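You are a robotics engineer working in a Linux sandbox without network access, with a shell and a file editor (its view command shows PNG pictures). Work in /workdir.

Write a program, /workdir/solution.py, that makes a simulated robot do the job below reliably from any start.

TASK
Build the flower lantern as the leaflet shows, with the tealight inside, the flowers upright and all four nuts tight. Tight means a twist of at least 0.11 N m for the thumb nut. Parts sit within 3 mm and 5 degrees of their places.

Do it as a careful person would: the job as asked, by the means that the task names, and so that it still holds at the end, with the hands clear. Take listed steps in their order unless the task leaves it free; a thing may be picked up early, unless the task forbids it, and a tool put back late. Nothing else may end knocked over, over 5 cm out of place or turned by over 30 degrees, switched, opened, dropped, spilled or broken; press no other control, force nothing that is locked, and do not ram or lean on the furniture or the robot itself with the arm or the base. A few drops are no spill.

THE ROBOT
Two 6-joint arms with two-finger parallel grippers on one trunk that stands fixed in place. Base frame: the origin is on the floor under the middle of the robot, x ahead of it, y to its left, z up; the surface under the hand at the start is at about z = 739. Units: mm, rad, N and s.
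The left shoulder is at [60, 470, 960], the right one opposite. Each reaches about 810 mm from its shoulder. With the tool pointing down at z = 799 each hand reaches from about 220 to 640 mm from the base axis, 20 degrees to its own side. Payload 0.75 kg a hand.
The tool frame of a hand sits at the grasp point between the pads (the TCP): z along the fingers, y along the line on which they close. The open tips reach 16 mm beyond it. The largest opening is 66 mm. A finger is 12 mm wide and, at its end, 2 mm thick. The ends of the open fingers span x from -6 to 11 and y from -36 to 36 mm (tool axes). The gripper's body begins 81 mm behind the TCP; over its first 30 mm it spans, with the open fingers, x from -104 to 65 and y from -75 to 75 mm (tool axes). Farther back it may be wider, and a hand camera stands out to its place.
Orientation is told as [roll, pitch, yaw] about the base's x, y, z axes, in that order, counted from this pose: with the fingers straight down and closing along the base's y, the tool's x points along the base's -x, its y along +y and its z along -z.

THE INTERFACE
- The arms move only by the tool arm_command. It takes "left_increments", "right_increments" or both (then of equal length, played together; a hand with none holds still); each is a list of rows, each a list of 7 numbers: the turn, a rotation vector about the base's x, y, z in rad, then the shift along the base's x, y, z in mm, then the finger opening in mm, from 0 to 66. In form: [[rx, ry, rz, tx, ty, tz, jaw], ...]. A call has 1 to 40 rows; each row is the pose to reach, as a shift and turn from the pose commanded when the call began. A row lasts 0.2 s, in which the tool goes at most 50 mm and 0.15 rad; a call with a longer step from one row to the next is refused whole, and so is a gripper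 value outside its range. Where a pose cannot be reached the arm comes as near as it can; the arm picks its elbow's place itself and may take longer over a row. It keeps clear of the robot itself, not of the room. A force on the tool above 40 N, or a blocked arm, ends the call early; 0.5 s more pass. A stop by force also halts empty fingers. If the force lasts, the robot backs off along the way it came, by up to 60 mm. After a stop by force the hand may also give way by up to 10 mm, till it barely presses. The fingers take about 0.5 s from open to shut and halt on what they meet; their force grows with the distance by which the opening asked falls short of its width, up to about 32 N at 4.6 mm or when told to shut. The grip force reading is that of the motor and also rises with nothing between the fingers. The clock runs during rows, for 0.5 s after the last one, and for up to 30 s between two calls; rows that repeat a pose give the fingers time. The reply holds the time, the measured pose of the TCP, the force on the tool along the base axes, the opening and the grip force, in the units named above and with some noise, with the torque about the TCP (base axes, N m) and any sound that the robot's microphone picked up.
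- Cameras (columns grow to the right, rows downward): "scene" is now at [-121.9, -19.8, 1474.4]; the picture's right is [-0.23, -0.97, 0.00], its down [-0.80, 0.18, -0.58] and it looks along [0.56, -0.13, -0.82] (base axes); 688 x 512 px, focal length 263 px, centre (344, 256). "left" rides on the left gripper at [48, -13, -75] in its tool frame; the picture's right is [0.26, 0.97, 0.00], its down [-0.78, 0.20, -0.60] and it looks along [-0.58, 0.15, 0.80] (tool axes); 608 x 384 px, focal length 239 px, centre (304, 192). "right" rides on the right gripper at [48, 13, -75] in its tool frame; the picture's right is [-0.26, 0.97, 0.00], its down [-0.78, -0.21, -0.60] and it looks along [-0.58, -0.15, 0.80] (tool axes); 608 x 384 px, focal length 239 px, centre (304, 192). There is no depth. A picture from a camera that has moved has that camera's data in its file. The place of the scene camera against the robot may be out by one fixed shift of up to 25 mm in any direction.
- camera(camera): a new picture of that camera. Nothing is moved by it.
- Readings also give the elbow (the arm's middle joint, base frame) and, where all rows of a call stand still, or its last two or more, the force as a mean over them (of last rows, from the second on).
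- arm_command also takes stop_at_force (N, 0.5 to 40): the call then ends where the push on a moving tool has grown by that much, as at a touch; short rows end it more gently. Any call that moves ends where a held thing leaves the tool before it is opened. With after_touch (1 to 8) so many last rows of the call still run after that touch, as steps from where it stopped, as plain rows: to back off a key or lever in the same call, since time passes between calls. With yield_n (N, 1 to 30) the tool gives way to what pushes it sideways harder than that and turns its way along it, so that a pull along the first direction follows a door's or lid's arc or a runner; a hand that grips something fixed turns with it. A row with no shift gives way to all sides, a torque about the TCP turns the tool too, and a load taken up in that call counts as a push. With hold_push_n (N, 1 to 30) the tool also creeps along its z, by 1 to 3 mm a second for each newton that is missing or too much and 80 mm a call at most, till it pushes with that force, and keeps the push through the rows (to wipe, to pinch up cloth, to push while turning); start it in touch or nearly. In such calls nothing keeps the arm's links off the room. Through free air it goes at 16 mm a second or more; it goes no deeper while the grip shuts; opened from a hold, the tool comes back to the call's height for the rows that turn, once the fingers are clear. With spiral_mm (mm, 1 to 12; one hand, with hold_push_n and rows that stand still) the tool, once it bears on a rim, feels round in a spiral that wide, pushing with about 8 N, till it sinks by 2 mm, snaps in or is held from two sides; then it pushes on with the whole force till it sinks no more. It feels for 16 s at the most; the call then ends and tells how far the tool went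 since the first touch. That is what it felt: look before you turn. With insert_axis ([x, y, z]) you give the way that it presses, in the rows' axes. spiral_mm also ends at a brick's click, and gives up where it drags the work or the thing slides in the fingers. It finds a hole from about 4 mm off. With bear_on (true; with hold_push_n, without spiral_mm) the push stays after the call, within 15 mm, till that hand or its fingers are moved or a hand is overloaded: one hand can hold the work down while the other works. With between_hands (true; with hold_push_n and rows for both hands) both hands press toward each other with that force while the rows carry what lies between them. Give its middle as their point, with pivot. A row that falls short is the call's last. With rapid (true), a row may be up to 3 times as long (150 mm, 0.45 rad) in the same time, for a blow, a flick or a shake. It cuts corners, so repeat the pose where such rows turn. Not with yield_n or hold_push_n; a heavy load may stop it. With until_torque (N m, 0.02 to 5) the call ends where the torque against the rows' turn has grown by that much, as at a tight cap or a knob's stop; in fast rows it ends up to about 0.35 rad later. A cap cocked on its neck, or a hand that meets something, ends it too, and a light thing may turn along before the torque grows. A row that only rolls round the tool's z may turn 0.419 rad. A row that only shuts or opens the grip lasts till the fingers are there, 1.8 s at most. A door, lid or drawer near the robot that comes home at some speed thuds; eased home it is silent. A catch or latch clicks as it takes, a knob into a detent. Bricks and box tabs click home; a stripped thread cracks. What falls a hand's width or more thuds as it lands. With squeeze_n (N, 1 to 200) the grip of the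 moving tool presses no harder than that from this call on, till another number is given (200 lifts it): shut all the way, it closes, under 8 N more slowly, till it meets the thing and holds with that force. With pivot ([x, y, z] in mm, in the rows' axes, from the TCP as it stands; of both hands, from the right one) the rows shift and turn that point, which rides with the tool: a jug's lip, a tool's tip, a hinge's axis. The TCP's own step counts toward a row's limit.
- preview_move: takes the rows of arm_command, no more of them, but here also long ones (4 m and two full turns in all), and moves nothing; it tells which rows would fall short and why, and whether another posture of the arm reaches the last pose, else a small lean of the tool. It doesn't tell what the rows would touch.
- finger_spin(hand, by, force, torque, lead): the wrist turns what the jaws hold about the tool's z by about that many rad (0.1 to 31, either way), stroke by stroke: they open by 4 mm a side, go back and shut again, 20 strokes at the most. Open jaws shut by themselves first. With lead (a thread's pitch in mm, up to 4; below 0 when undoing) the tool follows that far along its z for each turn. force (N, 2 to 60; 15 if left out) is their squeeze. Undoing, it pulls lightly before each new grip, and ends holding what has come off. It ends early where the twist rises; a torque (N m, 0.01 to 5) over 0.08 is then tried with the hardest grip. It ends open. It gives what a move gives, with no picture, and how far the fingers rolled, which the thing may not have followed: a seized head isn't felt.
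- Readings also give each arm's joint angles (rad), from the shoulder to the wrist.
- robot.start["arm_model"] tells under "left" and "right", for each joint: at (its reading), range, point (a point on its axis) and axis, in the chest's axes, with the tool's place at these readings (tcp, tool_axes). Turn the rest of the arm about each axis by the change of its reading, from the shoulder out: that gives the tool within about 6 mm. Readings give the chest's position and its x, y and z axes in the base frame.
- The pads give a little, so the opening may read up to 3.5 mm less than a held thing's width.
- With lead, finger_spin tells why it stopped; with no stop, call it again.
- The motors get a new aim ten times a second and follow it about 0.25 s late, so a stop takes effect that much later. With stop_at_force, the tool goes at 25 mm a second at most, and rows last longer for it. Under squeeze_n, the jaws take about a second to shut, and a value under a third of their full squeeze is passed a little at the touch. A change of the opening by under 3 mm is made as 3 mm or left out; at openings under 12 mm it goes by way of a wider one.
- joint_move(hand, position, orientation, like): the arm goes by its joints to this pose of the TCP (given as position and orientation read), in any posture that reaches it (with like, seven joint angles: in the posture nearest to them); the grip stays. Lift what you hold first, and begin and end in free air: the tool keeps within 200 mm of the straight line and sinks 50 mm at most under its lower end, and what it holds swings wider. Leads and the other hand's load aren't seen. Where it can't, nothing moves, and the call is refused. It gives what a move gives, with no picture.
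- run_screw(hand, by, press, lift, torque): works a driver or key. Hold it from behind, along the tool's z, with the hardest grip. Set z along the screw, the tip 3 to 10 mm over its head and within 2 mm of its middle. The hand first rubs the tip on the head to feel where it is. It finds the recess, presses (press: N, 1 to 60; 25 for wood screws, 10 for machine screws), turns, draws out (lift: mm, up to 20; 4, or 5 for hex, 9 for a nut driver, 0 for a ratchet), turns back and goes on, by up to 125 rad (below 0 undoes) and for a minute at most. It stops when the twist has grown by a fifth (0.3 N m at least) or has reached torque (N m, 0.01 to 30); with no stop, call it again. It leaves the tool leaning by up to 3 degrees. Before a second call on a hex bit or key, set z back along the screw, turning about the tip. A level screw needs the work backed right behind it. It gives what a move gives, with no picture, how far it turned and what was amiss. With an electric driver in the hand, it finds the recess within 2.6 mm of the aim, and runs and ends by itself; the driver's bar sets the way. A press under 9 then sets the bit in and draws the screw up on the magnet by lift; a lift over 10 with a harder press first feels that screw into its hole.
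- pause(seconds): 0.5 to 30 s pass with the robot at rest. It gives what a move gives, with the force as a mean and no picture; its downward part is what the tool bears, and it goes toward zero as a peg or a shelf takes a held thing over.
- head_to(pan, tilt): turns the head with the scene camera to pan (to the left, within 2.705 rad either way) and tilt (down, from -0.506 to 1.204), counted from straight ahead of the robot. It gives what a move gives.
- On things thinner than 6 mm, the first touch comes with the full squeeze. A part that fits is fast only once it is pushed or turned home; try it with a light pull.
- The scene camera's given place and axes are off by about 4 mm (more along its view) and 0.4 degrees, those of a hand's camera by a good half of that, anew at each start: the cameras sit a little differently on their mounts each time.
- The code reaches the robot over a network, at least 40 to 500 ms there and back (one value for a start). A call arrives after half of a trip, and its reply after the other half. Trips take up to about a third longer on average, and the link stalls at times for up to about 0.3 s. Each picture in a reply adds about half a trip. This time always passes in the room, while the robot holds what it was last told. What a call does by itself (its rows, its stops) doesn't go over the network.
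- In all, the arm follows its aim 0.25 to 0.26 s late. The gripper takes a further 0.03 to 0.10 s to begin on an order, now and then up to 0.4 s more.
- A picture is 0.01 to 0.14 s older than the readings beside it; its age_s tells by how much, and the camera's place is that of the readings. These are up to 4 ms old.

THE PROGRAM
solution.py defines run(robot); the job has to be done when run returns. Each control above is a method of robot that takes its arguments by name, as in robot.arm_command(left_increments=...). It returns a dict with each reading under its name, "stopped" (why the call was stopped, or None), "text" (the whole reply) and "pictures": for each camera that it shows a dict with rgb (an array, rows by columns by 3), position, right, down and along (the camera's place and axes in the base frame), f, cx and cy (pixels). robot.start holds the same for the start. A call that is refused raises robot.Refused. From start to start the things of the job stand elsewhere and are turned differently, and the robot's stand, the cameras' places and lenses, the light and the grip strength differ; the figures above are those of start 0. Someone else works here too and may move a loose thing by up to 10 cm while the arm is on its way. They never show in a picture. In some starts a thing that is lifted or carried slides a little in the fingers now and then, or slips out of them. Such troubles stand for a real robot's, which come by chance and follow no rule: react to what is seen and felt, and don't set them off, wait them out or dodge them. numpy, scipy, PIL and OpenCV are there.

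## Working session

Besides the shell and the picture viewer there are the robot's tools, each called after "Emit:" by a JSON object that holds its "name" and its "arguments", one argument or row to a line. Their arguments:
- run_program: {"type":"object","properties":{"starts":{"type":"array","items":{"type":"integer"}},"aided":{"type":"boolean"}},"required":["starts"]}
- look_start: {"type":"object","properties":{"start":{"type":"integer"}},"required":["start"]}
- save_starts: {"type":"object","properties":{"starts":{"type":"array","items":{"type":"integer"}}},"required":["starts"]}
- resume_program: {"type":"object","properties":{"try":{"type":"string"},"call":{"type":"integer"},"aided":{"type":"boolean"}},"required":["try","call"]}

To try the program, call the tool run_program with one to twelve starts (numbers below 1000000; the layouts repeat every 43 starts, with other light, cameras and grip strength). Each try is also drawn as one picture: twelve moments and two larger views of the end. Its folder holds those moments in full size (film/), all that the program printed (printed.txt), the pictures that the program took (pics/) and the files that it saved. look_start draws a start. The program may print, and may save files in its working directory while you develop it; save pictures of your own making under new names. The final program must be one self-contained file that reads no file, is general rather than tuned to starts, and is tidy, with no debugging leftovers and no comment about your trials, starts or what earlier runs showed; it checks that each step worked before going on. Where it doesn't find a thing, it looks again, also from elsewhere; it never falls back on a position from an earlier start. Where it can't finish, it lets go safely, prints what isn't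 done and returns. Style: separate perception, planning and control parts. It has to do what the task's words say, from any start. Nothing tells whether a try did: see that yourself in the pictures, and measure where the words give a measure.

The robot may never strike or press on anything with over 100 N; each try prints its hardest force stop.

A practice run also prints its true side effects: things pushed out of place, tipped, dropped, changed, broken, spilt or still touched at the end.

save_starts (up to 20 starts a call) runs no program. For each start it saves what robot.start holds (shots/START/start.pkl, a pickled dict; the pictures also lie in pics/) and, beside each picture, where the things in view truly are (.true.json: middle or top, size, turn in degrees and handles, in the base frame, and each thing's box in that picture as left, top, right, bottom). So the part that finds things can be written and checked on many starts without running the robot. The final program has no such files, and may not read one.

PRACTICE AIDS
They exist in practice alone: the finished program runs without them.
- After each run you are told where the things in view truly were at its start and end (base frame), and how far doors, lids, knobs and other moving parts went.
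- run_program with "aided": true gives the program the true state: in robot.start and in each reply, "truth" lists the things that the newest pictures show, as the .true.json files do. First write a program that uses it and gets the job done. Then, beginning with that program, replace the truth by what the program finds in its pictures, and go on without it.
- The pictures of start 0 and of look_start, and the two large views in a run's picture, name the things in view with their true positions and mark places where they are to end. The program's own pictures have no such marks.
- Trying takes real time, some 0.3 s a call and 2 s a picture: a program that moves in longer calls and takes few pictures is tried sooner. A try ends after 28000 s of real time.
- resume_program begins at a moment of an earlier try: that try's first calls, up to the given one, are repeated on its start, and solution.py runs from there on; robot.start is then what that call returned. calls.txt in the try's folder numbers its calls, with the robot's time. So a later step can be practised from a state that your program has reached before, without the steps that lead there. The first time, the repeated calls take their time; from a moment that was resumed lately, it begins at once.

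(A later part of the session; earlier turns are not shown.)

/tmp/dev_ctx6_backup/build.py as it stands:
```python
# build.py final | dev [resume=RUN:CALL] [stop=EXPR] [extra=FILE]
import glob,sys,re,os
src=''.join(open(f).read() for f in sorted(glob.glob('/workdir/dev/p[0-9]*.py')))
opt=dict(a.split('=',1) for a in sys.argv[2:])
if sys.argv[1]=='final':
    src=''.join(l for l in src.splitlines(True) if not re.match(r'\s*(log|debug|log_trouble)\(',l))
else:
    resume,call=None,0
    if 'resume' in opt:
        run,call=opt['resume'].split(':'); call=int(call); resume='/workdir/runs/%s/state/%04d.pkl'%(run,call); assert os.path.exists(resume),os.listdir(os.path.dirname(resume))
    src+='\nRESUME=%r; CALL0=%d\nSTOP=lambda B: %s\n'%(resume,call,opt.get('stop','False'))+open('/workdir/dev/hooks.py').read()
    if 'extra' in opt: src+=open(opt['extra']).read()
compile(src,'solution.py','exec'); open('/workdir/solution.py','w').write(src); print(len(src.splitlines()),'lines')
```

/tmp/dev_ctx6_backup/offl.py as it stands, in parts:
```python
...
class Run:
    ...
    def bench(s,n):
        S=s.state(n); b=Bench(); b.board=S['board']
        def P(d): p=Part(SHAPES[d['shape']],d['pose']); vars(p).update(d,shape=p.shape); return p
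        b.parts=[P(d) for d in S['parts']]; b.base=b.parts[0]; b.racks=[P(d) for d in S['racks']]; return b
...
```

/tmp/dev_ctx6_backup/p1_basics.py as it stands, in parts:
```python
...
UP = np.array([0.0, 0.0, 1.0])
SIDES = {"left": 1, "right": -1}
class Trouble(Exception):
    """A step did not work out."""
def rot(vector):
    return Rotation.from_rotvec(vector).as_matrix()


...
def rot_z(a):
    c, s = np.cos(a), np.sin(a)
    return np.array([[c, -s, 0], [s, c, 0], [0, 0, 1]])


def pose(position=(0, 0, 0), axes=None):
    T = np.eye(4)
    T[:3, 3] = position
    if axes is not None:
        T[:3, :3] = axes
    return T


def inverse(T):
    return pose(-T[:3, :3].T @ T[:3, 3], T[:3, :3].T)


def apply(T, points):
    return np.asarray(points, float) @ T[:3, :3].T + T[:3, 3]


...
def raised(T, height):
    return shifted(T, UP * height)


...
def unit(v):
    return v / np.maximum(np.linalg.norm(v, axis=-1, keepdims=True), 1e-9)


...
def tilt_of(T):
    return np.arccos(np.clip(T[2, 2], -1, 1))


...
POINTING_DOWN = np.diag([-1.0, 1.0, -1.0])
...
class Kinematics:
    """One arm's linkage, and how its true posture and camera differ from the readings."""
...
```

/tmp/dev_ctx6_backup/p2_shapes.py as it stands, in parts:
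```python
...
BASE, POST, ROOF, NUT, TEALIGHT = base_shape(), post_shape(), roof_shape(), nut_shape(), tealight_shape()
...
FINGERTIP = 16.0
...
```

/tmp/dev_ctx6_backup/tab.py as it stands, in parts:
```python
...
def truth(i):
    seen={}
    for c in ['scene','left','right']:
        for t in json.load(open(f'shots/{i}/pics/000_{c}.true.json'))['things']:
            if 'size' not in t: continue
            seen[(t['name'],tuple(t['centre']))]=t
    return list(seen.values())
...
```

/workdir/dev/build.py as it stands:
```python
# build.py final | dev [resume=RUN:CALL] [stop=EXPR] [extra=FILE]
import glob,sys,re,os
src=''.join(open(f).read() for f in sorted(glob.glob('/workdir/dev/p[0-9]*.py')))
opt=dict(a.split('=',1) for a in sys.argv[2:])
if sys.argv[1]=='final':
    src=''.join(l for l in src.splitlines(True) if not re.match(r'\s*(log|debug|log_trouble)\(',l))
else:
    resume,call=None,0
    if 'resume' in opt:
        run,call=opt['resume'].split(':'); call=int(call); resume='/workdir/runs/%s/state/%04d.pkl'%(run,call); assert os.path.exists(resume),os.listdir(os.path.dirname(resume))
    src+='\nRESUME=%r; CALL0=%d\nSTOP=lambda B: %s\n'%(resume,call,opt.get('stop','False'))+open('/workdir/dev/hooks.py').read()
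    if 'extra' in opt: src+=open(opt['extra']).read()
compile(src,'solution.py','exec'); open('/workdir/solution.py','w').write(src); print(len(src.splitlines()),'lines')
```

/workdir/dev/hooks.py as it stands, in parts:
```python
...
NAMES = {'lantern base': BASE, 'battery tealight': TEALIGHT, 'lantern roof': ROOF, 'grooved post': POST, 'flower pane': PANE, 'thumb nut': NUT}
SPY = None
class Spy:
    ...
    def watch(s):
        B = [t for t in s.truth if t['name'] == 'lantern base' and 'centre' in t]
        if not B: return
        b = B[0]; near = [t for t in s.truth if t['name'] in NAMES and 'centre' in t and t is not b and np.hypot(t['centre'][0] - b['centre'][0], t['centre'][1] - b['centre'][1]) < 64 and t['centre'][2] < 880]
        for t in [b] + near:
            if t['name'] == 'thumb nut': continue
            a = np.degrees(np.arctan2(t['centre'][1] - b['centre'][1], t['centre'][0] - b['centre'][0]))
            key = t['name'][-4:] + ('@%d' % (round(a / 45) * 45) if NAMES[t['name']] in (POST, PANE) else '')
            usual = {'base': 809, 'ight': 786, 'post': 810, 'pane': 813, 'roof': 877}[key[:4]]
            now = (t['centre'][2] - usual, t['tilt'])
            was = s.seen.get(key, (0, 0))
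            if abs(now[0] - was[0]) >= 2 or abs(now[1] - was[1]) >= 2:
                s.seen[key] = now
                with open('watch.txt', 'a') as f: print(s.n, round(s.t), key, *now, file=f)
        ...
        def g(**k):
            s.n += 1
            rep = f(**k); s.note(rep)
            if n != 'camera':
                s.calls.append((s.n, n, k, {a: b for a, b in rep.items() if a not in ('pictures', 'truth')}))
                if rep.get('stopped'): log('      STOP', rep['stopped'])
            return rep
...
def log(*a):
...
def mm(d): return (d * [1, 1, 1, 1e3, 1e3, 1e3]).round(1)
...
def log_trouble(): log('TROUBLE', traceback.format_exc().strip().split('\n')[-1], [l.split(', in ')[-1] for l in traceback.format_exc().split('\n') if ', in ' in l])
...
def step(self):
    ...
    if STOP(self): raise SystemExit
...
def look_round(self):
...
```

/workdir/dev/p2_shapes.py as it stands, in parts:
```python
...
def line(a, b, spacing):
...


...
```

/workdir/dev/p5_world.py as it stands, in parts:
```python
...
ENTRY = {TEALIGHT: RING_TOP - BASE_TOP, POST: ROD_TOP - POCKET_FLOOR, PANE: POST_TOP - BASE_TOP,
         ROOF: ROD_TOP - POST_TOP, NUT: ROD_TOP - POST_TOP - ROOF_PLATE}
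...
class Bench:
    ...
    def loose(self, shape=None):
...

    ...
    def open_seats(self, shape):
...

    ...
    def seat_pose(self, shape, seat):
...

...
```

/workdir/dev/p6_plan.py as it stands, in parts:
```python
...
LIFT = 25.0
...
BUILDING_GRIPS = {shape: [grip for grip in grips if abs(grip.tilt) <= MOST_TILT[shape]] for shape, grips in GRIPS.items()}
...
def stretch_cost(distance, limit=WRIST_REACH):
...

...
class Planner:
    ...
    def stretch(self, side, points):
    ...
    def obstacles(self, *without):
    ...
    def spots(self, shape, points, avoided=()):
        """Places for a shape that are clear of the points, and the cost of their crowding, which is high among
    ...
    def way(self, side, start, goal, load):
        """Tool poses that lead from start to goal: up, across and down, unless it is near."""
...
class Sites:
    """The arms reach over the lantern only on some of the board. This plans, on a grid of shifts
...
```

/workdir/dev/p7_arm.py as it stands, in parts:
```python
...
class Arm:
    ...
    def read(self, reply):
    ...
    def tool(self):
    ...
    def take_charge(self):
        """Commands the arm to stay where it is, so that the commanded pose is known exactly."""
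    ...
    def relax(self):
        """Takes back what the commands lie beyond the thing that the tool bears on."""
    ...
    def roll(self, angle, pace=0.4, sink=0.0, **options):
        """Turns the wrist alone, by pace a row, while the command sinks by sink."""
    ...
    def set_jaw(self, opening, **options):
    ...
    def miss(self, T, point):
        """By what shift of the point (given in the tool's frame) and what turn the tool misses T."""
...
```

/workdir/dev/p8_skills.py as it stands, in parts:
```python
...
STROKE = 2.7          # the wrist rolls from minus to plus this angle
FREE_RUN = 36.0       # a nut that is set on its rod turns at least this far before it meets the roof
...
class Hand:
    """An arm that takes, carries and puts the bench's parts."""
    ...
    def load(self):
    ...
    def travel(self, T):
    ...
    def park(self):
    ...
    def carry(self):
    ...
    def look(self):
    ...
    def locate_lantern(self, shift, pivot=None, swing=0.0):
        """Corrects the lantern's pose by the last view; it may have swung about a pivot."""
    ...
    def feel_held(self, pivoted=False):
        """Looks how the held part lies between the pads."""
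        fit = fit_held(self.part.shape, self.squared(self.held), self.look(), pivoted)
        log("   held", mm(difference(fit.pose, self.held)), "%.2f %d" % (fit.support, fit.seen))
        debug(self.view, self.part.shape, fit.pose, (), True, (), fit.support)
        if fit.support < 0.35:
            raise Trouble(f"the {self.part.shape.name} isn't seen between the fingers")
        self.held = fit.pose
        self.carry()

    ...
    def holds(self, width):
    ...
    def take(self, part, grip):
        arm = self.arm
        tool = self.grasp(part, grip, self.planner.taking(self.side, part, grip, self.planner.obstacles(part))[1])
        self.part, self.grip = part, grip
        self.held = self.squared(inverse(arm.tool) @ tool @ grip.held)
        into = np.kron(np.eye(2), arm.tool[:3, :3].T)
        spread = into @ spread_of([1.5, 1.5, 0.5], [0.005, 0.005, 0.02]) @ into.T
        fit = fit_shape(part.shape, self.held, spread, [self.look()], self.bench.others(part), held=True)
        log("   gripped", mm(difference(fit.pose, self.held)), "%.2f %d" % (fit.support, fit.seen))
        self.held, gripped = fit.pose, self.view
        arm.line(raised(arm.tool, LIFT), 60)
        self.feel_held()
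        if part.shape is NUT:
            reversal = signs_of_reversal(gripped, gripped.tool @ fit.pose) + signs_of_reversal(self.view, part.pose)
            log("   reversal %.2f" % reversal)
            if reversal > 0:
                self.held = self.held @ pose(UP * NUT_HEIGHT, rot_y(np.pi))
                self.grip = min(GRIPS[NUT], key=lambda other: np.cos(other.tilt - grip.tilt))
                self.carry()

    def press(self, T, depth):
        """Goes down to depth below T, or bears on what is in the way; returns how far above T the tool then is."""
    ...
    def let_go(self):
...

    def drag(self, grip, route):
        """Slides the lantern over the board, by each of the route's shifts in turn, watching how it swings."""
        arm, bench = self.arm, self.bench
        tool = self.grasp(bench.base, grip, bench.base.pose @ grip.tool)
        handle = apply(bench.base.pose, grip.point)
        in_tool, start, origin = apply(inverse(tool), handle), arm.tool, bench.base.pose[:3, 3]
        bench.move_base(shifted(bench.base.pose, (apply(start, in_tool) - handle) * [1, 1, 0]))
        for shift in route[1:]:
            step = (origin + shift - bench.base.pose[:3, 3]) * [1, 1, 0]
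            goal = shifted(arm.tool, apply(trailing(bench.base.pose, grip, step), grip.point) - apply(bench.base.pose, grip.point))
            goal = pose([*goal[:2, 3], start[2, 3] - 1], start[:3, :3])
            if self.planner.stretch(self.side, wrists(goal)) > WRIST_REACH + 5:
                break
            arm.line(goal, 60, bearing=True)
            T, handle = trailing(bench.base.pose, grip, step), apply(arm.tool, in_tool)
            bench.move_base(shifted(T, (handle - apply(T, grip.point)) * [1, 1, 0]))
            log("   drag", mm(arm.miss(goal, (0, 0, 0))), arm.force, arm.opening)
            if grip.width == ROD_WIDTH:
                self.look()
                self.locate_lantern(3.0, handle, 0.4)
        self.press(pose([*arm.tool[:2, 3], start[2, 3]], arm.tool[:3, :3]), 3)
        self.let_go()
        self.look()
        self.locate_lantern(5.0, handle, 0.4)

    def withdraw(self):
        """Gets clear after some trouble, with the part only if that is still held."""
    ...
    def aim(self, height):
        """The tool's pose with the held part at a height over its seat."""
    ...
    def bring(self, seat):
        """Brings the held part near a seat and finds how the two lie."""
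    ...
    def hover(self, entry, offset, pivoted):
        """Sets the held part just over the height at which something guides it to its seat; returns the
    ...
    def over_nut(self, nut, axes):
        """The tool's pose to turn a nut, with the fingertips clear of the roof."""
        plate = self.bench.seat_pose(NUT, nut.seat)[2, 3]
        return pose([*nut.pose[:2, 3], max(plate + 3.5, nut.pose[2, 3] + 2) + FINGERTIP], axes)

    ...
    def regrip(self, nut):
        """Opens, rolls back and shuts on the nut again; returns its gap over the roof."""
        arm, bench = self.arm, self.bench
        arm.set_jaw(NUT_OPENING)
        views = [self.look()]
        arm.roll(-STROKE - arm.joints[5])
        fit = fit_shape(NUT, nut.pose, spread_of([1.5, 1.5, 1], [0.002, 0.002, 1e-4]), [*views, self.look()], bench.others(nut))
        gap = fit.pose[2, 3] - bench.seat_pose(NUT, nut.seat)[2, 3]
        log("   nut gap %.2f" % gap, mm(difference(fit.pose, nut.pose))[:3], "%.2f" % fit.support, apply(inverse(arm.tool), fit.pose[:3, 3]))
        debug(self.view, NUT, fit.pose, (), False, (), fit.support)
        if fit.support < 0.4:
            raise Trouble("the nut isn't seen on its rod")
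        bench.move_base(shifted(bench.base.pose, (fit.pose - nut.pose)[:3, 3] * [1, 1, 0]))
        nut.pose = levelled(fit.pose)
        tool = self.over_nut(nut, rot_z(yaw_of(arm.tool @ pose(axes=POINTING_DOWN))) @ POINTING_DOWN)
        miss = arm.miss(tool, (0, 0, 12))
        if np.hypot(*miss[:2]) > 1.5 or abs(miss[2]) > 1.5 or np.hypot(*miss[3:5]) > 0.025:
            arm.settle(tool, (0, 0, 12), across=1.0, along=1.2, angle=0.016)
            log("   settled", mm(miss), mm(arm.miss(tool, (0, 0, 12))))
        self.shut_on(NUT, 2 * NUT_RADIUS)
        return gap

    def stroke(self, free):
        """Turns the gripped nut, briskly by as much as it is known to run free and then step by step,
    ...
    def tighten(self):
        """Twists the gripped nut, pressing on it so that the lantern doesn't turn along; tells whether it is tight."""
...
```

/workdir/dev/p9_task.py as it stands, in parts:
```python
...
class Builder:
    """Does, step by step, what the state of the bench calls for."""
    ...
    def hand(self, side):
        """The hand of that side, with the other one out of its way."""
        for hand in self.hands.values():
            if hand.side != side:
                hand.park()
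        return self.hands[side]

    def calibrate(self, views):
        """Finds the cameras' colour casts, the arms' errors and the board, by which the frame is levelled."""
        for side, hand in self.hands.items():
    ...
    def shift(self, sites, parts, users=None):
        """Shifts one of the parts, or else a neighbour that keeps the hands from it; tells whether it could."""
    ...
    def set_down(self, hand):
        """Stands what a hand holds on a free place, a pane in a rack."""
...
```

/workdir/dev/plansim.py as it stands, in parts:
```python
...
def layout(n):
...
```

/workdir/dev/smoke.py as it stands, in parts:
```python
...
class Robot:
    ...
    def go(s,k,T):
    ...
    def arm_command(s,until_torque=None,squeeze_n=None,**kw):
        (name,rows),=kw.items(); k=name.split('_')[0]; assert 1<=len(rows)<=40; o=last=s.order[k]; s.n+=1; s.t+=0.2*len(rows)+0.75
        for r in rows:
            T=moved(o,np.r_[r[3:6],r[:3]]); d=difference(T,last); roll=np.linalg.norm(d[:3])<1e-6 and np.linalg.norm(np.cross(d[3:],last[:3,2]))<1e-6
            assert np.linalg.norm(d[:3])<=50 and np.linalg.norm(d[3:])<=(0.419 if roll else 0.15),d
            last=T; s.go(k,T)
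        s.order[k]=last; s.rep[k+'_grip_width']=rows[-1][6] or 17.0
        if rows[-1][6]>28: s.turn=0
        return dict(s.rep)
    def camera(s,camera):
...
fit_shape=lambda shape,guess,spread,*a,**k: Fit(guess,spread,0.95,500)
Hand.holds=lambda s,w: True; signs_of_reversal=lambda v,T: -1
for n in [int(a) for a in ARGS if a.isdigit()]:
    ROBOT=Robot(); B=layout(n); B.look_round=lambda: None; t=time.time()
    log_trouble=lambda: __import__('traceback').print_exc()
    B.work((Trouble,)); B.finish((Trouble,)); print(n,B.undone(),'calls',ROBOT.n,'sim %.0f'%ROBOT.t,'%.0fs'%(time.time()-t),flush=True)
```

```bash
cd /workdir; cat > /tmp/e1.py <<'EOF'
from dev.sub import sub
f='p8_skills.py'
sub(f,'''        if fit.support < 0.35:
            raise Trouble(f"the {self.part.shape.name} isn't seen between the fingers")''','''        if fit.support < (0.22 if self.part.shape is NUT else 0.35) or not self.holds(self.grip.width):
            raise Trouble(f"the {self.part.shape.name} isn't seen between the fingers")''')
sub(f,'''    def drag(self, grip, route):''','''    def lay_down(self):
        """Lowers the held part, however it lies between the pads, on a roomy place and lets go."""
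        places, crowding = self.planner.spots(self.part.shape, self.planner.obstacles(self.part))
        height = max(FINGERTIP, self.load()[:, 2].max())
        place = places[np.argmin(crowding + stretch_cost(self.planner.stretch(self.side, places + UP * (height + Kinematics.HAND + LIFT))))]
        self.travel(pose(place + UP * (height + LIFT), POINTING_DOWN))
        self.press(pose(place + UP * height, POINTING_DOWN), 4)
        self.let_go()

    def drag(self, grip, route):''')
sub(f,'''max(plate + 3.5, nut.pose[2, 3] + 2) + FINGERTIP], axes)''','''max(plate + 4.5, nut.pose[2, 3] + 2) + FINGERTIP], axes)''')
sub(f,'''        views = [self.look()]
        arm.roll(-STROKE - arm.joints[5])
''','''        low = bench.seat_pose(NUT, nut.seat)[2, 3] + 3 + FINGERTIP - arm.tool[2, 3]
        if low > 0:
            arm.line(raised(arm.tool, low + 2), 20)
            log("   lifted %.1f" % low, arm.tool[2, 3])
        views = [self.look()]
        arm.roll(-STROKE - arm.joints[5])
''')
sub(f,'''        arm = self.arm
        for _ in range(14):
            gap = self.regrip(nut)
            begin = arm.joints[5]
            free = 2 * STROKE * (gap > 1.8) if turned is None else FREE_RUN - turned
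            nut.tight = self.stroke(free) and self.tighten()
''','''        arm, resisted = self.arm, False
        for _ in range(14):
            gap = self.regrip(nut)
            begin = arm.joints[5]
            free = 0.0 if resisted else 2 * STROKE * (gap > 1.8) if turned is None else FREE_RUN - turned
            resisted = self.stroke(free)
            nut.tight = resisted and self.tighten()
''')
f='p9_task.py'
sub(f,'''        for hand in self.hands.values():
            try:
                hand.withdraw()
                if hand.part is not None:
                    self.set_down(hand)
                    hand.park()
''','''        for hand, way in itertools.product(self.hands.values(), (self.set_down, Hand.lay_down)):
            try:
                hand.withdraw()
                if hand.part is not None:
                    way(hand)
                    hand.park()
''')
EOF
python3 -c "exec(open('/tmp/e1.py').read())"; export OMP_NUM_THREADS=1 OPENBLAS_NUM_THREADS=1; (timeout 500 python3 dev/smoke.py 3 24 2>&1 | tail -8) & (timeout 500 python3 dev/smoke.py 12 23 2>&1 | tail -8); wait
```

```text
3 [] calls 451 sim 836 30s
24 [] calls 505 sim 941 39s
12 [] calls 515 sim 949 49s
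23 [] calls 495 sim 930 44s
```

```bash
cd /workdir; cat dev/plansim.py; cat /tmp/ps.sh; cat dev/p5z_find.py
```

```text
# offline: planning on true layouts with teleporting hands
exec(open('/workdir/dev/lib.py').read())
from tab import truth
NAMES={'lantern base':BASE,'battery tealight':TEALIGHT,'lantern roof':ROOF,'grooved post':POST,'flower pane':PANE,'thumb nut':NUT}
VERB='-v' in sys.argv
def log(*a):
    if VERB: print('   ',*a)
rng=np.random.default_rng(0)
class FakeArm:
    def __init__(s,r,side): s.side=side; s.kinematics=Kinematics((60,470*SIDES[side],960),np.eye(4))
Arm=FakeArm
class Hand:
    def __init__(s,arm,planner): s.side=arm.side; s.planner=planner; s.bench=planner.bench; s.part=None
    def park(s): pass
    def take(s,part,grip):
        t=s.planner.taking(s.side,part,grip,s.planner.obstacles(part))[1]; assert t is not None
        s.part,s.grip,s.held=part,grip,grip.held; s.tilt=np.degrees(np.arccos(-t[2,2]))
    def put(s,places): s.part.pose=shifted(places[0],np.r_[rng.normal(size=2)*1.5,0]); ACT.append(s.side[0]+':'+s.part.shape.name[:3]+'(%.0f,%.0f)'%(s.tilt,np.degrees(s.grip.tilt))); s.part=None
    def build(s,seat):
        p=s.part; p.seat=seat; p.pose=s.bench.seat_pose(p.shape,seat); p.tight=True; s.part=None
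        ACT.append(p.shape.name[0].upper() if p.shape is not PANE else 'F')
        s.bench.move_base(moved(s.bench.base.pose,rng.normal(size=6)*np.array([1,1,0,0,0,0.01])*(3 if p.shape is NUT else 1)))
    def drag(s,grip,route):
        T=T0=s.bench.base.pose
        for st in np.diff(route,axis=0): T=trailing(T,grip,st)
        s.bench.move_base(moved(T,rng.normal(size=6)*[2,2,0,0,0,0.03])); ACT.append('%s:DRAG(%d,%d,%d)'%(s.side[0],*s.bench.base.pose[:2,3],np.degrees(wrap(yaw_of(T)-yaw_of(T0)))))
def layout(n):
    T=truth(n); B=Builder(None); bench=B.bench
    b=[t for t in T if 'board' in t['name']]
    c=b[0]['centre'] if b else [min(t['centre'][0] for t in T if 'post' in t['name'])-25,max(t['centre'][1] for t in T if 'post' in t['name'])-275]
    bench.board=standing(c[0],c[1],750.4)
    for t in T:
        sh=NAMES.get(t['name'])
        if sh is None: continue
        R=rot_z(np.radians(t['yaw'])); tl=np.radians(t['tilt'])
        if not sh.turns and 0.1<tl<3: R=rot(tl*np.cross(UP,bench.outward(np.array(t['centre'])))) if tl<1.4 else R@rot_x(tl)
        P=pose(t['centre']-R@sh.middle,R)
        if sh.turns: P[2,3]=750.4
        if sh is BASE: bench.base.pose=P
        else: bench.parts.append(Part(sh,P))
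        if sh is PANE: bench.racks.append(Part(RACK,P))
    if bench.missing(NUT): bench.parts.append(Part(NUT,standing(c[0]-100,c[1]-120,750.4) if n!=3 else standing(504,-323,750.4)))
    return B
MAPS=[]
def drawmap(b,text):
    im=np.full((300,480,3),255,np.uint8); f=lambda p:np.int32(np.c_[240-(p[:,1]-b.board[1,3])*0.6,150-(p[:,0]-b.board[0,3])*0.6])
    cv2.polylines(im,[f(apply(b.board,np.array([[150,320,0],[-150,320,0],[-150,-320,0],[150,-320,0]])))],True,(0,0,0))
    for p in b.parts+b.racks: cv2.fillConvexPoly(im,cv2.convexHull(f(p.skin)),{BASE:(0,80,160),ROOF:(0,160,0),NUT:(0,200,255),PANE:(255,0,255),TEALIGHT:(200,200,0)}.get(p.shape,(90,90,90)))
    for s in (1,-1): cv2.circle(im,tuple(map(int,f(np.array([[60,470*s,0]]))[0])),int(585*.6),(255,0,0))
    cv2.putText(im,text,(4,16),0,0.6,(0,0,255),2); return im
if __name__=='__main__':
  for n in [int(a) for a in sys.argv[1:] if a.isdigit()] or range(43):
    B=layout(n); ACT=[]; t=time.time(); err=''; p0=B.bench.base.pose[:2,3].copy()
    try:
        for k in range(45):
            if not B.undone(): break
            B.step()
    except Trouble as e:
        err='!!!! '+str(e); P=B.planner
        for p in B.bench.loose():
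            if p.shape.name in str(e):
                o=P.obstacles(p); ok=lambda o:[(s[0],round(np.degrees(g.tilt))) for s in SIDES for g in GRIPS[p.shape] if P.taking(s,p,g,o)[0]<np.inf]
                rough=[(s[0],round(np.degrees(g.tilt))) for s in SIDES for g in GRIPS[p.shape] if P.rough_costs(s,p.pose@symmetries(p.shape)@g.tool,[LIFT*UP],STAND_OFF).min()<np.inf]
                err+='\n      %s takes %d alone %d rough %s'%(txt(p.pose),len(ok(o)),len(ok(o[:1]+1000)),rough[:1]+rough[-1:])
        if '-m' in sys.argv: MAPS.append(drawmap(B.bench,str(n)))
    print(n,'(%d,%d) (%d,%d)'%(*B.bench.board[:2,3],*p0),' '.join(ACT).replace('P P P P','PPPP').replace('F F F F','FFFF'),err,'UNDONE' if B.undone() else '','%.0fs'%(time.time()-t),flush=True)
  if MAPS: mont(MAPS,'/tmp/map%s.png'%sys.argv[-1],4)
export OMP_NUM_THREADS=1 OPENBLAS_NUM_THREADS=1; cd /workdir; A=("$@"); h=$(( (${#A[@]}+1)/2 ))
(python3 dev/plansim.py ${A[@]:0:$h} > /tmp/a.txt 2>&1 &  python3 dev/plansim.py ${A[@]:$h} > /tmp/b.txt 2>&1; wait); cat /tmp/a.txt /tmp/b.txt | sed 's/DRAG/D/g; s/nut/n/g; s/N N/NN/g; s/N N/NN/g; s/no way was found to//; s/\.00//g; s/^\([0-9]*\) ([^)]*) ([^)]*)/\1/'| cut -c1-330


# ======================================================================================
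# Perception: finding the board and the parts
# ======================================================================================

def white_balance(views):
    """The gains that make the pale, nearly grey things in one camera's views neutral."""
    pixels = np.vstack([view.rgb[::4, ::4][view.free[::4, ::4] > 0] for view in views]).astype(np.float32)
    pixels = pixels[(pixels.min(1) > 90) & (pixels.max(1) < 250)]
    gains = np.ones(3, np.float32)
    for allowed in (0.25, 0.12, 0.08):
        tints = np.diff(np.log(pixels * gains), axis=1)
        pale = np.median(pixels[np.linalg.norm(tints, axis=1) < allowed], 0)
        gains = 188 / pale
    return gains


class Votes:
    """How far the views agree that each point of a grid has each colour."""

    def __init__(self, views, low, high, step):
        self.step = step
        self.points = np.mgrid[tuple(slice(a, b, step) for a, b in zip(low, high))].transpose(3, 1, 2, 0).astype(np.float32)
        self.shares = np.zeros((len(COLOURS), *self.points.shape[:3]), np.float32)
        weights = np.full(self.points.shape[:3], 0.3, np.float32)
        for view in views:
            colours = view.colours
            for level, points in enumerate(self.points):
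                pixels, depth = view.project(points)
                weight = sample(view.free, pixels, cv2.INTER_NEAREST) * (depth > 60) * np.clip(300 / depth.clip(1), 0, 1.5) ** 2
                weights[level] += weight
                for shares, colour in zip(self.shares, colours[:-1]):
                    shares[level] += weight * sample(colour, pixels) / 255
        self.shares /= weights

    def match(self, shape, axes, foot):
        """For each place of the grid's plan, how well the shape fits there with these axes and
        with its origin at the height foot."""
        middle = axes @ shape.middle
        half = int(shape.bound / self.step) + 3
        plan = np.mgrid[-half:half + 1, -half:half + 1, 0:1][..., 0].transpose(1, 2, 0) * self.step
        inner, outer = np.zeros((2, *self.points.shape[1:3]))
        counts = np.full(2, 1e-6)
        for shares, height in zip(self.shares[COLOURS.index(shape.colour)], self.points[:, 0, 0, 2]):
            if abs(height - foot - middle[2]) < shape.bound + 10:
                local = (plan + middle * [1, 1, 0] + UP * (height - foot)) @ axes
                outside = np.min([outside_by(planes, local) for planes in shape.solids], 0)
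                for k, (total, mask) in enumerate(((inner, outside < 0.4), (outer, (outside > 5) & (outside < 11) & (height > foot)))):
                    if mask.any():
                        total += cv2.filter2D(shares, -1, mask.astype(np.float32), borderType=cv2.BORDER_CONSTANT)
                        counts[k] += mask.sum()
        return inner / counts[0] - 0.8 * outer / counts[1]

    def forget(self, part):
        """Takes out the votes that a known part accounts for."""
        near = np.linalg.norm(self.points - part.middle, axis=-1) < part.shape.bound + 14
        local = apply(inverse(part.pose), self.points[near]) * [1, 1, part.shape is not BASE]
        margin = 12 if part.shape is NUT else 8 if part.shape is BASE else 5
        near[near] = np.min([outside_by(planes, local) for planes in part.shape.solids], 0) < margin
        self.shares[:, near] = 0

    def candidates(self, shape, attitudes, count):
        """The best (score, pose) of the shape over the (axes, foot) given, no two at one place."""
        scores = np.array([self.match(shape, axes, foot) for axes, foot in attitudes])
        best, found = scores.max(0), []
        for _ in range(count):
            i, j = np.unravel_index(best.argmax(), best.shape)
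            axes, foot = attitudes[scores[:, i, j].argmax()]
            place = self.points[0, i, j]
            found.append((best[i, j], pose([*(place - axes @ shape.middle)[:2], foot], axes)))
            best[np.linalg.norm(self.points[0] - place, axis=-1) < max(15, 0.7 * shape.radius)] = -1
        return found


def find_board(views):
    """The pose of the middle of the board's top."""
    votes = Votes(views, (100, -600, TABLE + 5), (800, 600, TABLE + 6), 5.0)
    guess = votes.candidates(BOARD, [(rot_z(yaw), TABLE) for yaw in np.arange(-0.3, 0.31, 0.03)], 1)[0][1]
    fit = fit_shape(BOARD, guess, spread_of([6, 6, 3], [0.01, 0.01, 0.02]), views)
    if fit.support < 0.3:
        raise Trouble("the board was not found")
    return fit.pose @ pose(UP * BOARD_SIZE[2])


FLAME = Shape("flame", "flame", 2.0, 0).drum(3.5, 12).finish()
FLAME_FOOT = TEALIGHT_HEIGHT + 3


def resting(shape, axes, ground):
    """The height of the origin of a shape that lies on the ground with these axes."""
    return ground - (shape.skin @ axes[2]).min()


def flat_guesses(shape, votes, bench, count, fallen):
    """Likely poses of a part with flat sides, in lists of one: standing or, a post, fallen."""
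    step = 10 / shape.bound
    turns = [rot_z(yaw) for yaw in np.arange(0, 2 * np.pi / shape.turns, 0.4 if shape is POST else step)]
    attitudes = [(axes, bench.level) for axes in turns]
    if fallen and shape is not PANE:
        turns += [rot_z(yaw) @ rot_x(np.pi / 2) for yaw in np.arange(0, np.pi, step) if shape is POST]
        attitudes = [(axes, resting(shape, axes, ground)) for axes in turns for ground in (bench.level, bench.level - BOARD_SIZE[2])]
    return [(score, [T]) for score, T in votes.candidates(shape, attitudes, count)]


def round_guesses(shape, votes, bench, count):
    """Lists of likely poses of a nut or the tealight: upright, tipped over the board's edge, or on its side."""
    mark, anchor = (NUT, NUT.middle) if shape is NUT else (FLAME, FLAME.middle + UP * FLAME_FOOT)
    feet = bench.level + anchor[2] - mark.middle[2] - np.arange(0, 13 if shape is NUT else 25, 3)
    guesses = []
    for score, T in votes.candidates(mark, [(np.eye(3), foot) for foot in feet], count):
        point = apply(T, mark.middle)
        turns = [np.eye(3)]
        if bench.beyond_edge(point) > -shape.radius:
            turns += [rot(lean * np.cross(UP, bench.outward(point))) for lean in (0.3, 0.55, 0.8)]
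        turns += [rot(np.pi / 2 * out) for out in ring_directions(12)[:6 if shape is NUT else 12]]
        guesses.append((score, [pose(point - axes @ anchor, axes) for axes in turns]))
    return guesses


def nearest_views(views, point, count):
    """The views that show a point from nearest."""
    showing = [view for view in views if view.shows(point)]
    return sorted(showing, key=lambda view: np.linalg.norm(view.eye - point))[:count]


def fit_loose(shape, poses, views, bench):
    """The best fit of a loose part, from some poses at one place."""
    near, best = nearest_views(views, apply(poses[0], shape.middle), 6), Fit(poses[0], None)
    for T in poses:
        lean = 0.03 if shape is PANE else 0.004 if shape.turns and tilt_of(T) < 0.1 else 0.1
        spread = spread_of([2.5, 2.5, 0.7 if shape.turns else 2], [lean, lean, 0.2 if shape is POST else 0.08])
        fit = fit_shape(shape, T, carried(spread, T[:3, 3] - apply(T, shape.middle)), near, bench.others())
        if shape is PANE and fit.support > 0.45:
            fit = max(fit, fit_racked(fit.pose, 2.0, near, bench.others()), key=lambda fit: fit.support)
        if fit.seen > 150 and fit.support > best.support + 0.02:
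            best = fit
        if best.support > 0.6 and tilt_of(best.pose) < 0.15 and bench.beyond_edge(best.pose[:3, 3]) < -3:
            break
    return best


def accept(shape, fit, bench, least):
    """Adds a fitted part to the bench if it is well supported, rests on the ground and is a new one."""
    part = Part(shape, fit.pose)
    log("  ", shape.name, "0.00", txt(fit.pose @ pose(shape.middle)), "%.2f %d" % (fit.support, fit.seen))
    if (fit.support > least and bench.missing(shape) and abs(bench.height_over_ground(part.skin).min()) < 6
            and all(np.linalg.norm(part.middle - other.middle) > 16 for other in bench.parts)):
        bench.parts.append(part)


def find_parts(shape, views, votes, bench, fallen):
    """Adds to the bench the missing parts of a shape that the views show."""
    count, doubtful = bench.missing(shape) + 4, []
    for score, poses in flat_guesses(shape, votes, bench, count, fallen) if shape.turns else round_guesses(shape, votes, bench, count):
        if bench.missing(shape) and score > 0.1:
            doubtful.append(fit_loose(shape, poses, views, bench))
            accept(shape, doubtful[-1], bench, 0.72)
    for fit in sorted(doubtful, key=lambda fit: -fit.support) if bench.missing(shape) else ():
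        accept(shape, fit, bench, 0.45 if shape is NUT else 0.58)


def swung(T, pivot, most):
    """T, and T turned ever farther about an upright axis through the pivot."""
    angles = sorted(0.12 * np.arange(-int(most / 0.12), int(most / 0.12) + 1), key=abs)
    return [standing(*pivot, angle) @ pose(-np.array(pivot)) @ T for angle in angles]


def fit_lantern(guesses, spread, views, bench, *ignored):
    """The best fit of the base with what is built on it; the first good one ends the search."""
    best, others, riders = Fit(None, None), bench.others(*bench.lantern(), *ignored), bench.riders()
    for T in guesses:
        near = views if len(views) < 3 else nearest_views(views, apply(T, BASE.middle), 5)
        fit = fit_shape(BASE, levelled(T), spread, near, others, riders=riders)
        log("   lantern", txt(fit.pose), mm(difference(fit.pose, bench.base.pose)), "%.2f %d" % (fit.support, fit.seen))
        if best.pose is None or fit.support > best.support + 0.02:
            best = fit
        if best.support > (0.58 if bench.built(ROOF) else 0.68):
            break
    return best


def find_lantern(views, votes, bench):
    """Finds the base, with what is built on it, where it was or else anywhere."""
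    last = bench.base.pose
    mark, height = (ROOF, POST_TOP) if bench.built(ROOF) else (BASE, 0)
    attitudes = [(rot_z(yaw), bench.level + height) for yaw in np.arange(0, np.pi / 2, 0.1)]
    guesses = [raised(T, -height) @ turn for _, T in votes.candidates(mark, attitudes, 2)
               for turn in sorted(symmetries(BASE), key=lambda turn: abs(wrap(yaw_of(T @ turn) - yaw_of(last))))]
    symmetric = all(len(bench.built(shape)) in (0, len(SEATS[shape])) for shape in SEATS)
    best = fit_lantern([last, *guesses[::4 if symmetric else 1]], spread_of([4, 4, 0.7], [0.003, 0.003, 0.08]), views, bench)
    if best.support < 0.42:
        raise Trouble("the lantern's base was not found")
    bench.move_base(best.pose)


def look_at_seat(shape, seat, views, bench, others, least, slack):
    """The part that the views show at or just over a seat, or None. Its seat is set if it seems less than slack over it."""
    best, lean = Fit(None, None), 0.04 if shape is TEALIGHT else 0.01
    for height in (0, 5):
        guess = raised(bench.seat_pose(shape, seat), height)
        fit = fit_shape(shape, guess, spread_of([0.7, 0.7, 2], [lean, lean, 0.1 if shape is POST else 0.01]), views, others)
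        if fit.support > best.support + 0.05:
            best = fit
    if best.support < least:
        return None
    part, off = Part(shape, best.pose), difference(best.pose, bench.seat_pose(shape, seat))
    log("   at seat", shape.name, seat, mm(off), "%.2f %d" % (best.support, best.seen))
    if shape is NUT and off[2] < ENTRY[NUT] or off[2] < slack and tilt_of(best.pose) < 0.03 * slack:
        part.seat, part.pose = seat, raised(bench.seat_pose(shape, seat), off[2] * (shape is NUT))
    return part


def take_stock(views, bench, in_hands, first):
    """Finds anew where the lantern and all the loose parts are: where they were, in the lantern, or elsewhere."""
    middle = bench.board[:3, 3]
    votes = Votes(views, middle - [200, 420, 9], middle + [240, 420, 150 if bench.built(ROOF) else 90], 4.0)
    known = [part for part in bench.loose() if part not in (bench.base, *in_hands)]
    bench.parts = [part for part in bench.lantern() if part.shape is not NUT or part.tight] + in_hands
    find_lantern(views, votes, bench)
    for part in known:
        accept(part.shape, fit_loose(part.shape, [part.pose], views, bench), bench, 0.66)
    shape = bench.due()
    for seat in bench.open_seats(shape) if shape and not first else ():
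        if bench.missing(shape):
            near = nearest_views(views, bench.seat_pose(shape, seat)[:3, 3], 6)
            bench.parts += filter(None, [look_at_seat(shape, seat, near, bench, bench.others(), 0.6, 2.8)])
    for shape in (ROOF, POST, PANE, NUT, TEALIGHT):
        if bench.missing(shape):
            for part in bench.parts:
                votes.forget(part)
            find_parts(shape, views, votes, bench, fallen=not first)
    for pane in bench.loose(PANE) if first else ():
        if all(np.linalg.norm(pane.middle - rack.middle) > 50 for rack in bench.racks):
            bench.racks.append(Part(RACK, standing(*pane.pose[:2, 3], bench.level, yaw_of(pane.pose))))
```

```bash
cd /workdir; python3 - <<'EOF'
s=open('dev/smoke.py').read()
s=s.replace("signs_of_reversal=lambda v,T: -1","""
def signs_of_reversal(v,T):
    p=[h.part for h in B.hands.values() if h.part][0]
    if abs(unit(apply(inverse(T),v.eye)-NUT.middle)[2])<0.5: return 0.0
    return 1.0 if getattr(p,'wrong',False) else -1.0
_take,_put=Hand.take,Hand.put
def take(s,part,grip):
    t0=np.degrees(tilt_of(part.pose)); _take(s,part,grip)
    if s.grip is not grip: part.wrong=False
    if part.shape is NUT and '-n' in ARGS: print('  take',s.side,'tilt %.0f'%t0,'grip %.0f -> %.0f'%(np.degrees(grip.tilt),np.degrees(s.grip.tilt)),'lean %.0f'%np.degrees(np.arccos(-s.arm.tool[2,2])),part.pose[:2,3].round())
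def put(s,places):
    p=s.part; _lg=s.let_go
    def lg(): s.carry(); s.info='released at %.0f lean %.0f'%(np.degrees(tilt_of(p.pose)),np.degrees(np.arccos(-s.arm.tool[2,2]))); _lg()
    s.let_go=lg; _put(s,places); del s.let_go
    if p.shape is NUT and '-n' in ARGS: print('  put',s.info,'-> %.0f'%np.degrees(tilt_of(p.pose)),p.pose[:3,3].round())
Hand.take,Hand.put=take,put""")
s=s.replace("B.look_round=lambda: None; t=time.time()","B.look_round=lambda: None; t=time.time()\n    for p in B.bench.loose(NUT): p.wrong=any(q['name']=='thumb nut' and q['tilt']>80 and np.linalg.norm(p.middle-q['centre'])<3 for q in truth(n))")
open('dev/smoke.py','w').write(s)
EOF
export OMP_NUM_THREADS=1 OPENBLAS_NUM_THREADS=1; (timeout 500 python3 dev/smoke.py -n 24 15 40 > /tmp/a.txt 2>&1) & (timeout 500 python3 dev/smoke.py -n 12 23 > /tmp/b.txt 2>&1); wait; cat /tmp/a.txt /tmp/b.txt | grep -v "tilt 0 grip 0 -> 0" | cut -c1-200
```

```text
  put released at 0 lean 0 -> 0 [335. 165. 750.]
  take right tilt 0 grip -10 -> 170 lean 10 [ 605. -272.]
  put released at 180 lean 10 -> 180 [ 290. -270.  761.]
  take right tilt 0 grip -40 -> -40 lean 40 [573. -37.]
  put released at 14 lean 26 -> 0 [ 380. -270.  750.]
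  take right tilt 180 grip 150 -> 150 lean 30 [ 290. -270.]
  put released at 109 lean 41 -> 90 [ 295. -273.  760.]
  take right tilt 90 grip -70 -> -70 lean 20 [ 295. -273.]
  put released at 34 lean 36 -> 0 [ 290. -270.  750.]
24 [] calls 529 sim 1001 48s
  take right tilt 90 grip -80 -> 100 lean 10 [ 418. -404.]
  put released at 90 lean 10 -> 90 [ 240. -376.  760.]
  take right tilt 90 grip -80 -> -80 lean 10 [ 240. -376.]
  put released at 34 lean 46 -> 0 [465.  95. 750.]
15 [] calls 481 sim 898 34s
  put released at 0 lean 0 -> 0 [290. 165. 750.]
  take right tilt 0 grip -10 -> -10 lean 10 [ 349. -175.]
  put released at 0 lean 10 -> 0 [ 380. -270.  750.]
  take right tilt 90 grip -70 -> 110 lean 20 [ 283. -313.]
  put released at 90 lean 20 -> 90 [ 290. -276.  760.]
  take right tilt 90 grip -60 -> -60 lean 30 [ 290. -276.]
  put released at 34 lean 26 -> 0 [ 290. -270.  750.]
40 [] calls 505 sim 943 32s
  put released at 0 lean 0 -> 0 [ 400. -270.  750.]
  put released at 0 lean 0 -> 0 [ 340. -255.  750.]
  take right tilt 0 grip -40 -> -40 lean 40 [548. -36.]
  put released at 14 lean 26 -> 0 [ 430. -270.  750.]
  take right tilt 90 grip -120 -> -120 lean 30 [ 318. -298.]
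  put released at 90 lean 30 -> 90 [ 420. -267.  760.]
  take right tilt 90 grip -80 -> 100 lean 10 [ 410. -273.]
  put released at 90 lean 10 -> 90 [ 410. -273.  760.]
  take right tilt 90 grip 60 -> 60 lean 30 [ 410. -273.]
  put released at 34 lean 26 -> 0 [ 415. -270.  750.]
12 [] calls 527 sim 969 47s
  take right tilt 43 grip -50 -> -50 lean 7 [ 221. -113.]
  put released at 24 lean 26 -> 0 [ 240. -320.  750.]
  take right tilt 90 grip 60 -> 60 lean 30 [ 544. -252.]
  put released at 34 lean 26 -> 0 [285. 175. 750.]
  take left tilt 0 grip 0 -> -180 lean 0 [285. 175.]
  put released at 180 lean 0 -> 180 [495. 280. 761.]
  take right tilt 90 grip -70 -> 110 lean 20 [ 532. -298.]
  put released at 90 lean 20 -> 90 [ 243. -325.  760.]
  take right tilt 90 grip -80 -> -80 lean 18 [ 243. -325.]
  put released at 34 lean 46 -> 0 [480. 100. 750.]
  take left tilt 180 grip 150 -> 150 lean 30 [495. 280.]
  put released at 109 lean 41 -> 90 [ 312. -180.  760.]
  take right tilt 90 grip -70 -> -70 lean 20 [ 312. -180.]
  put released at 34 lean 36 -> 0 [ 240. -320.  750.]
23 [] calls 545 sim 1041 68s
```

```bash
cd /workdir; cat > dev/x_jump.py <<'EOF'

REC = []
def rec(label):
    REC.append((SPY.n, SPY.t, label, [{k: t[k] for k in ('name', 'centre', 'yaw', 'tilt')} for t in SPY.truth if t['name'] in NAMES and 'centre' in t]))
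    pickle.dump(REC, open('rec.pkl', 'wb'))
def true_of(part):
    mine = [t for t in SPY.truth if t['name'] == 'thumb nut']
    return min(mine, key=lambda t: np.linalg.norm(part.middle - t['centre']))
def flips(B):
    bench, planner = B.bench, B.planner
    for k in range(14):
        if SPY.t > 800: break
        try:
            SPY.camera(camera='scene')
            log('NUTS', [(t['centre'], t['tilt']) for t in SPY.truth if t['name'] == 'thumb nut' and t['tilt'] > 10])
            hands = [h for h in B.hands.values() if h.part]
            if hands: B.set_down(hands[0]); continue
            bad = [n for n in bench.loose(NUT) if true_of(n)['tilt'] > 60]
            if not bad: print('all upright', round(SPY.t)); break
            users = [(s, BUILDING_GRIPS[NUT][0]) for s in SIDES]
            if not B.shift(Sites(planner), bad[:1], users): print('no shift'); break
        except Trouble as e:
            print('Trouble', e); log_trouble(); B.look_round()
def trials(B):
    global STROKE
    bench, planner = B.bench, B.planner
    bench.due = lambda: POST if bench.open_seats(POST) else NUT
    for k in range(12):
        if not bench.open_seats(POST): break
        try: B.step()
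        except Trouble as e: print('Trouble', e); log_trouble(); B.look_round()
    class Got(Exception): pass
    def build(self, seat): raise Got(self, seat)
    Hand.build = build
    try:
        for k in range(6): B.step()
    except Got as g: hand, seat = g.args
    arm, nut = hand.arm, hand.part
    STROKE = 0.0; hand.bring(seat)
    rng = np.random.default_rng(int(abs(SPY.start['left_position'][0]) * 10))
    variants = [('plain', 0), ('plain', 1.6), ('slow', 1.6), ('drop', 0), ('step', 1.0), ('plain', 0.9), ('drop', 1.0), ('tilt', 0)]
    k = int(rng.integers(8))
    while SPY.t < 830:
        kind, off = variants[k % 8]; k += 1
        offset = off * rot_z(rng.uniform(0, 6.3))[:, 0]
        goal = hand.goal.copy()
        if kind == 'tilt': hand.goal[:3, :3] = rot(0.05 * rot_z(rng.uniform(0, 6.3))[:, 0]) @ goal[:3, :3]
        try:
            T = hand.hover(ENTRY[NUT], offset, False)
            log('TRIAL', kind, offset); rec(('hover', kind, off, seat, offset, mm(arm.miss(hand.aim(ENTRY[NUT]), hand.held[:3, 3]))))
            def note(what): rec((what, round(arm.tool[2, 3] - T[2, 3], 1), arm.force, mm(arm.miss(T, hand.held[:3, 3]))))
            if kind == 'slow': arm.line(raised(T, -7), 4, bearing=True)
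            elif kind == 'step':
                for d in (1, 2, 3, 4, 5): hand.press(T, d); note('step')
                hand.press(T, 7)
            elif kind == 'drop':
                hand.press(T, 1.2); note('touch')
                arm.set_jaw(22.5); note('open')
                hand.press(T, 3.4); note('follow')
                arm.set_jaw(0); note('shut')
                hand.press(T, 7)
            else: hand.press(T, 7)
            note('pressed')
            arm.roll(0.8); note('rolled')
            arm.relax(); arm.roll(-1.8, sink=-1.0); note('unrolled')
            arm.line(raised(arm.tool, 9), 30, bearing=True); note('lifted')
            hand.goal = goal
            arm.line(hand.aim(ENTRY[NUT] + 11), 30)
        except Trouble as e:
            print('Trouble', e); log_trouble(); hand.goal = goal
            if not hand.holds(20): break
            arm.line(hand.aim(ENTRY[NUT] + 16), 30)
            try: hand.look(); hand.locate_lantern(6.0, None, 0.3)
            except Trouble: break
def work(B, setbacks):
    for hand in B.hands.values(): hand.arm.take_charge()
    B.look_round(); B.started = True
    SPY.camera(camera='scene')
    (flips if any(t['name'] == 'thumb nut' and t['tilt'] > 60 for t in SPY.truth) or any(tilt_of(n.pose) > 1 for n in B.bench.loose(NUT)) else trials)(B)
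    raise SystemExit
Builder.work = work
EOF
sed -i "s/and t\['centre'\]\[2\] < 880\]/and t['centre'][2] < (890 if 'roof' in t['name'] else 880)]/" dev/hooks.py; grep -c "890 if" dev/hooks.py
python3 dev/build.py dev extra=dev/x_jump.py; python3 - <<'EOF'
import sys; sys.path.insert(0,'/workdir/dev')
from tab import truth
import json,glob
for n in (24,23,12,15,40):
    print(n,[(t['centre'],t['tilt']) for t in truth(n) if t['name']=='thumb nut'])
    f=glob.glob(f'/workdir/shots/{n}/pics/*scene*.true.json')
    J=json.load(open(f[0])); J=J if isinstance(J,list) else J.get('things',J)
    print('   scene', [(t['centre'],t['tilt']) for t in J if t['name']=='thumb nut'])
EOF
cat dev/tab.py | head -20
```

```text
1
2609 lines
24 [([329.0, 22.0, 756.0], 0), ([573.0, -37.0, 757.0], 0), ([425.0, -247.0, 756.0], 0), ([605.0, -272.0, 747.0], 180)]
   scene [([329.0, 22.0, 756.0], 0), ([573.0, -37.0, 757.0], 0), ([425.0, -247.0, 756.0], 0), ([605.0, -272.0, 747.0], 180)]
23 [([217.0, -113.0, 750.0], 43), ([380.0, -118.0, 756.0], 0), ([538.0, -252.0, 751.0], 90), ([538.0, -297.0, 751.0], 90)]
   scene [([217.0, -113.0, 750.0], 43), ([380.0, -118.0, 756.0], 0), ([538.0, -252.0, 751.0], 90), ([538.0, -297.0, 751.0], 90)]
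12 [([313.0, -301.0, 748.0], 90), ([548.0, -36.0, 756.0], 0), ([461.0, -177.0, 756.0], 0), ([390.0, -169.0, 756.0], 0)]
   scene [([313.0, -301.0, 748.0], 90), ([548.0, -36.0, 756.0], 0), ([461.0, -177.0, 756.0], 0), ([390.0, -169.0, 756.0], 0)]
15 [([420.0, -409.0, 748.0], 90), ([239.0, -244.0, 756.0], 0), ([252.0, -346.0, 756.0], 0), ([514.0, -271.0, 757.0], 0)]
   scene [([420.0, -409.0, 748.0], 90), ([239.0, -244.0, 756.0], 0), ([252.0, -346.0, 756.0], 0), ([514.0, -271.0, 757.0], 0)]
40 [([281.0, -308.0, 748.0], 90), ([332.0, 72.0, 756.0], 0), ([406.0, -203.0, 756.0], 0), ([349.0, -175.0, 756.0], 0)]
   scene [([281.0, -308.0, 748.0], 90), ([332.0, 72.0, 756.0], 0), ([406.0, -203.0, 756.0], 0), ([349.0, -175.0, 756.0], 0)]
import json
def truth(i):
    seen={}
    for c in ['scene','left','right']:
        for t in json.load(open(f'shots/{i}/pics/000_{c}.true.json'))['things']:
            if 'size' not in t: continue
            seen[(t['name'],tuple(t['centre']))]=t
    return list(seen.values())
if __name__=='__main__':
  for i in range(46):
    T=truth(i)
    g=lambda n:[t for t in T if t['name']==n]
    if not g('lantern making board'): print(i,'NO BOARD',[(t['name'],t['centre']) for t in T]); continue
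    b=g('lantern making board')[0]
    f=lambda t:"(%d,%d,%d y%d t%d)"%(*t['centre'],t['yaw'],t['tilt'])
    print(i,'board',f(b),'base',*map(f,g('lantern base')),'roof',*map(f,g('lantern roof')),'tea',*map(f,g('battery tealight')))
    print('      nuts',*map(f,g('thumb nut')), 'npost',len(g('grooved post')),'npane',len(g('flower pane')), set(t['name'] for t in T)-{'lantern making board','lantern base','lantern roof','battery tealight','thumb nut','grooved post','flower pane'})
    rel=sorted((round(t['centre'][0]-b['centre'][0]),round(t['centre'][1]-b['centre'][1]),t['yaw'],t['tilt']) for t in g('grooved post')+g('flower pane'))
    if i==0: rel0=rel; print(rel)
    elif rel!=rel0: print('      ',rel)
```

```bash
cd /workdir; cat > /tmp/dry.py <<'EOF'
src=open('/workdir/dev/smoke.py').read()
exec(src[:src.index("for n in [int(a) for a in ARGS")])
import os; os.makedirs('/tmp/dry',exist_ok=True)
exec(open('/workdir/dev/x_jump.py').read().replace("'rec.pkl'","'/tmp/dry/rec.pkl'"))
mm=lambda d:d; log_trouble=lambda: __import__('traceback').print_exc()
n=int(ARGS[0]); ROBOT=Robot(); B=layout(n); B.look_round=lambda: None
for p in B.bench.loose(NUT): p.wrong=any(q['name']=='thumb nut' and q['tilt']>80 and np.linalg.norm(p.middle-q['centre'])<3 for q in truth(n))
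class S:
    start=ROBOT.start; n=0
    t=property(lambda s:ROBOT.t+130)
    truth=property(lambda s:[dict(name='thumb nut',centre=p.middle,yaw=0,tilt=abs(180*getattr(p,'wrong',0)-np.degrees(tilt_of(p.pose)))) for p in B.bench.loose(NUT)])
    def camera(s,**k): pass
SPY=S()
try: B.work((Trouble,))
except SystemExit: print('end',SPY.t,len(REC),sum(r[2][0]=='hover' for r in REC))
EOF
export OMP_NUM_THREADS=1 OPENBLAS_NUM_THREADS=1; (timeout 500 python3 /tmp/dry.py 16 > /tmp/a.txt 2>&1) & (timeout 500 python3 /tmp/dry.py 23 > /tmp/b.txt 2>&1); wait; tail -5 /tmp/a.txt /tmp/b.txt
```

```text
tail: option used in invalid context -- 5
```

```bash
cd /workdir; tail -n 5 /tmp/a.txt; tail -n 5 /tmp/b.txt
```

```text
           ~~~~~~~~~^^^^^^^^^^^^^^^^^^^^^^^^^^^^^^^^^^^^^^^^^^^^^^^^^^^^^^^^^^^^^^^^^^^^^^^^^^^^^^^^^^^^^^^^^^^^^^^^^^^^^^
  File "/workdir/dev/p7_arm.py", line 109, in play
    reply = self.robot.arm_command(**{self.side + "_increments": rows}, **options)
  File "<string>", line 26, in arm_command
AssertionError: [ 0.    0.    0.2  -0.    0.01  0.36]
no shift
end 130 0 0
```

```bash
cd /workdir; python3 - <<'EOF'
import pickle,glob
for f in sorted(glob.glob('runs/03[13]_*/calls.pkl')):
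    for n,name,k,rep in pickle.load(open(f,'rb')):
        for key,rows in k.items():
            if key.endswith('increments') and len(rows)>3 and abs(rows[0][2])>0.2 and abs(rows[-1][5])>0.5 and abs(rows[-1][3])<1e-6: print(f,n,len(rows),[round(a,2) for a in rows[0]],rep['stopped'])
EOF
grep -l "Refused\|refused" runs/033*/log.txt runs/033*/printed.txt
```

```text
runs/033_start63/calls.pkl 709 14 [-0.01, 0.0, 0.38, 0.0, 0.0, 0.07, 0.0] None
```

```bash
cd /workdir; sed -i 's/roll=np.linalg.norm(d\[:3\])<1e-6 and /roll=np.linalg.norm(d[:3])<0.3 and /' dev/smoke.py; sed -i 's/bad\[:1\], users/bad, users/' dev/x_jump.py
export OMP_NUM_THREADS=1 OPENBLAS_NUM_THREADS=1; (timeout 500 python3 /tmp/dry.py 16 > /tmp/a.txt 2>&1) & (timeout 500 python3 /tmp/dry.py 23 > /tmp/b.txt 2>&1); wait; tail -n 5 /tmp/a.txt; tail -n 5 /tmp/b.txt
```

```text
end 839.6999999999999 246 37
no shift
end 130 0 0
```

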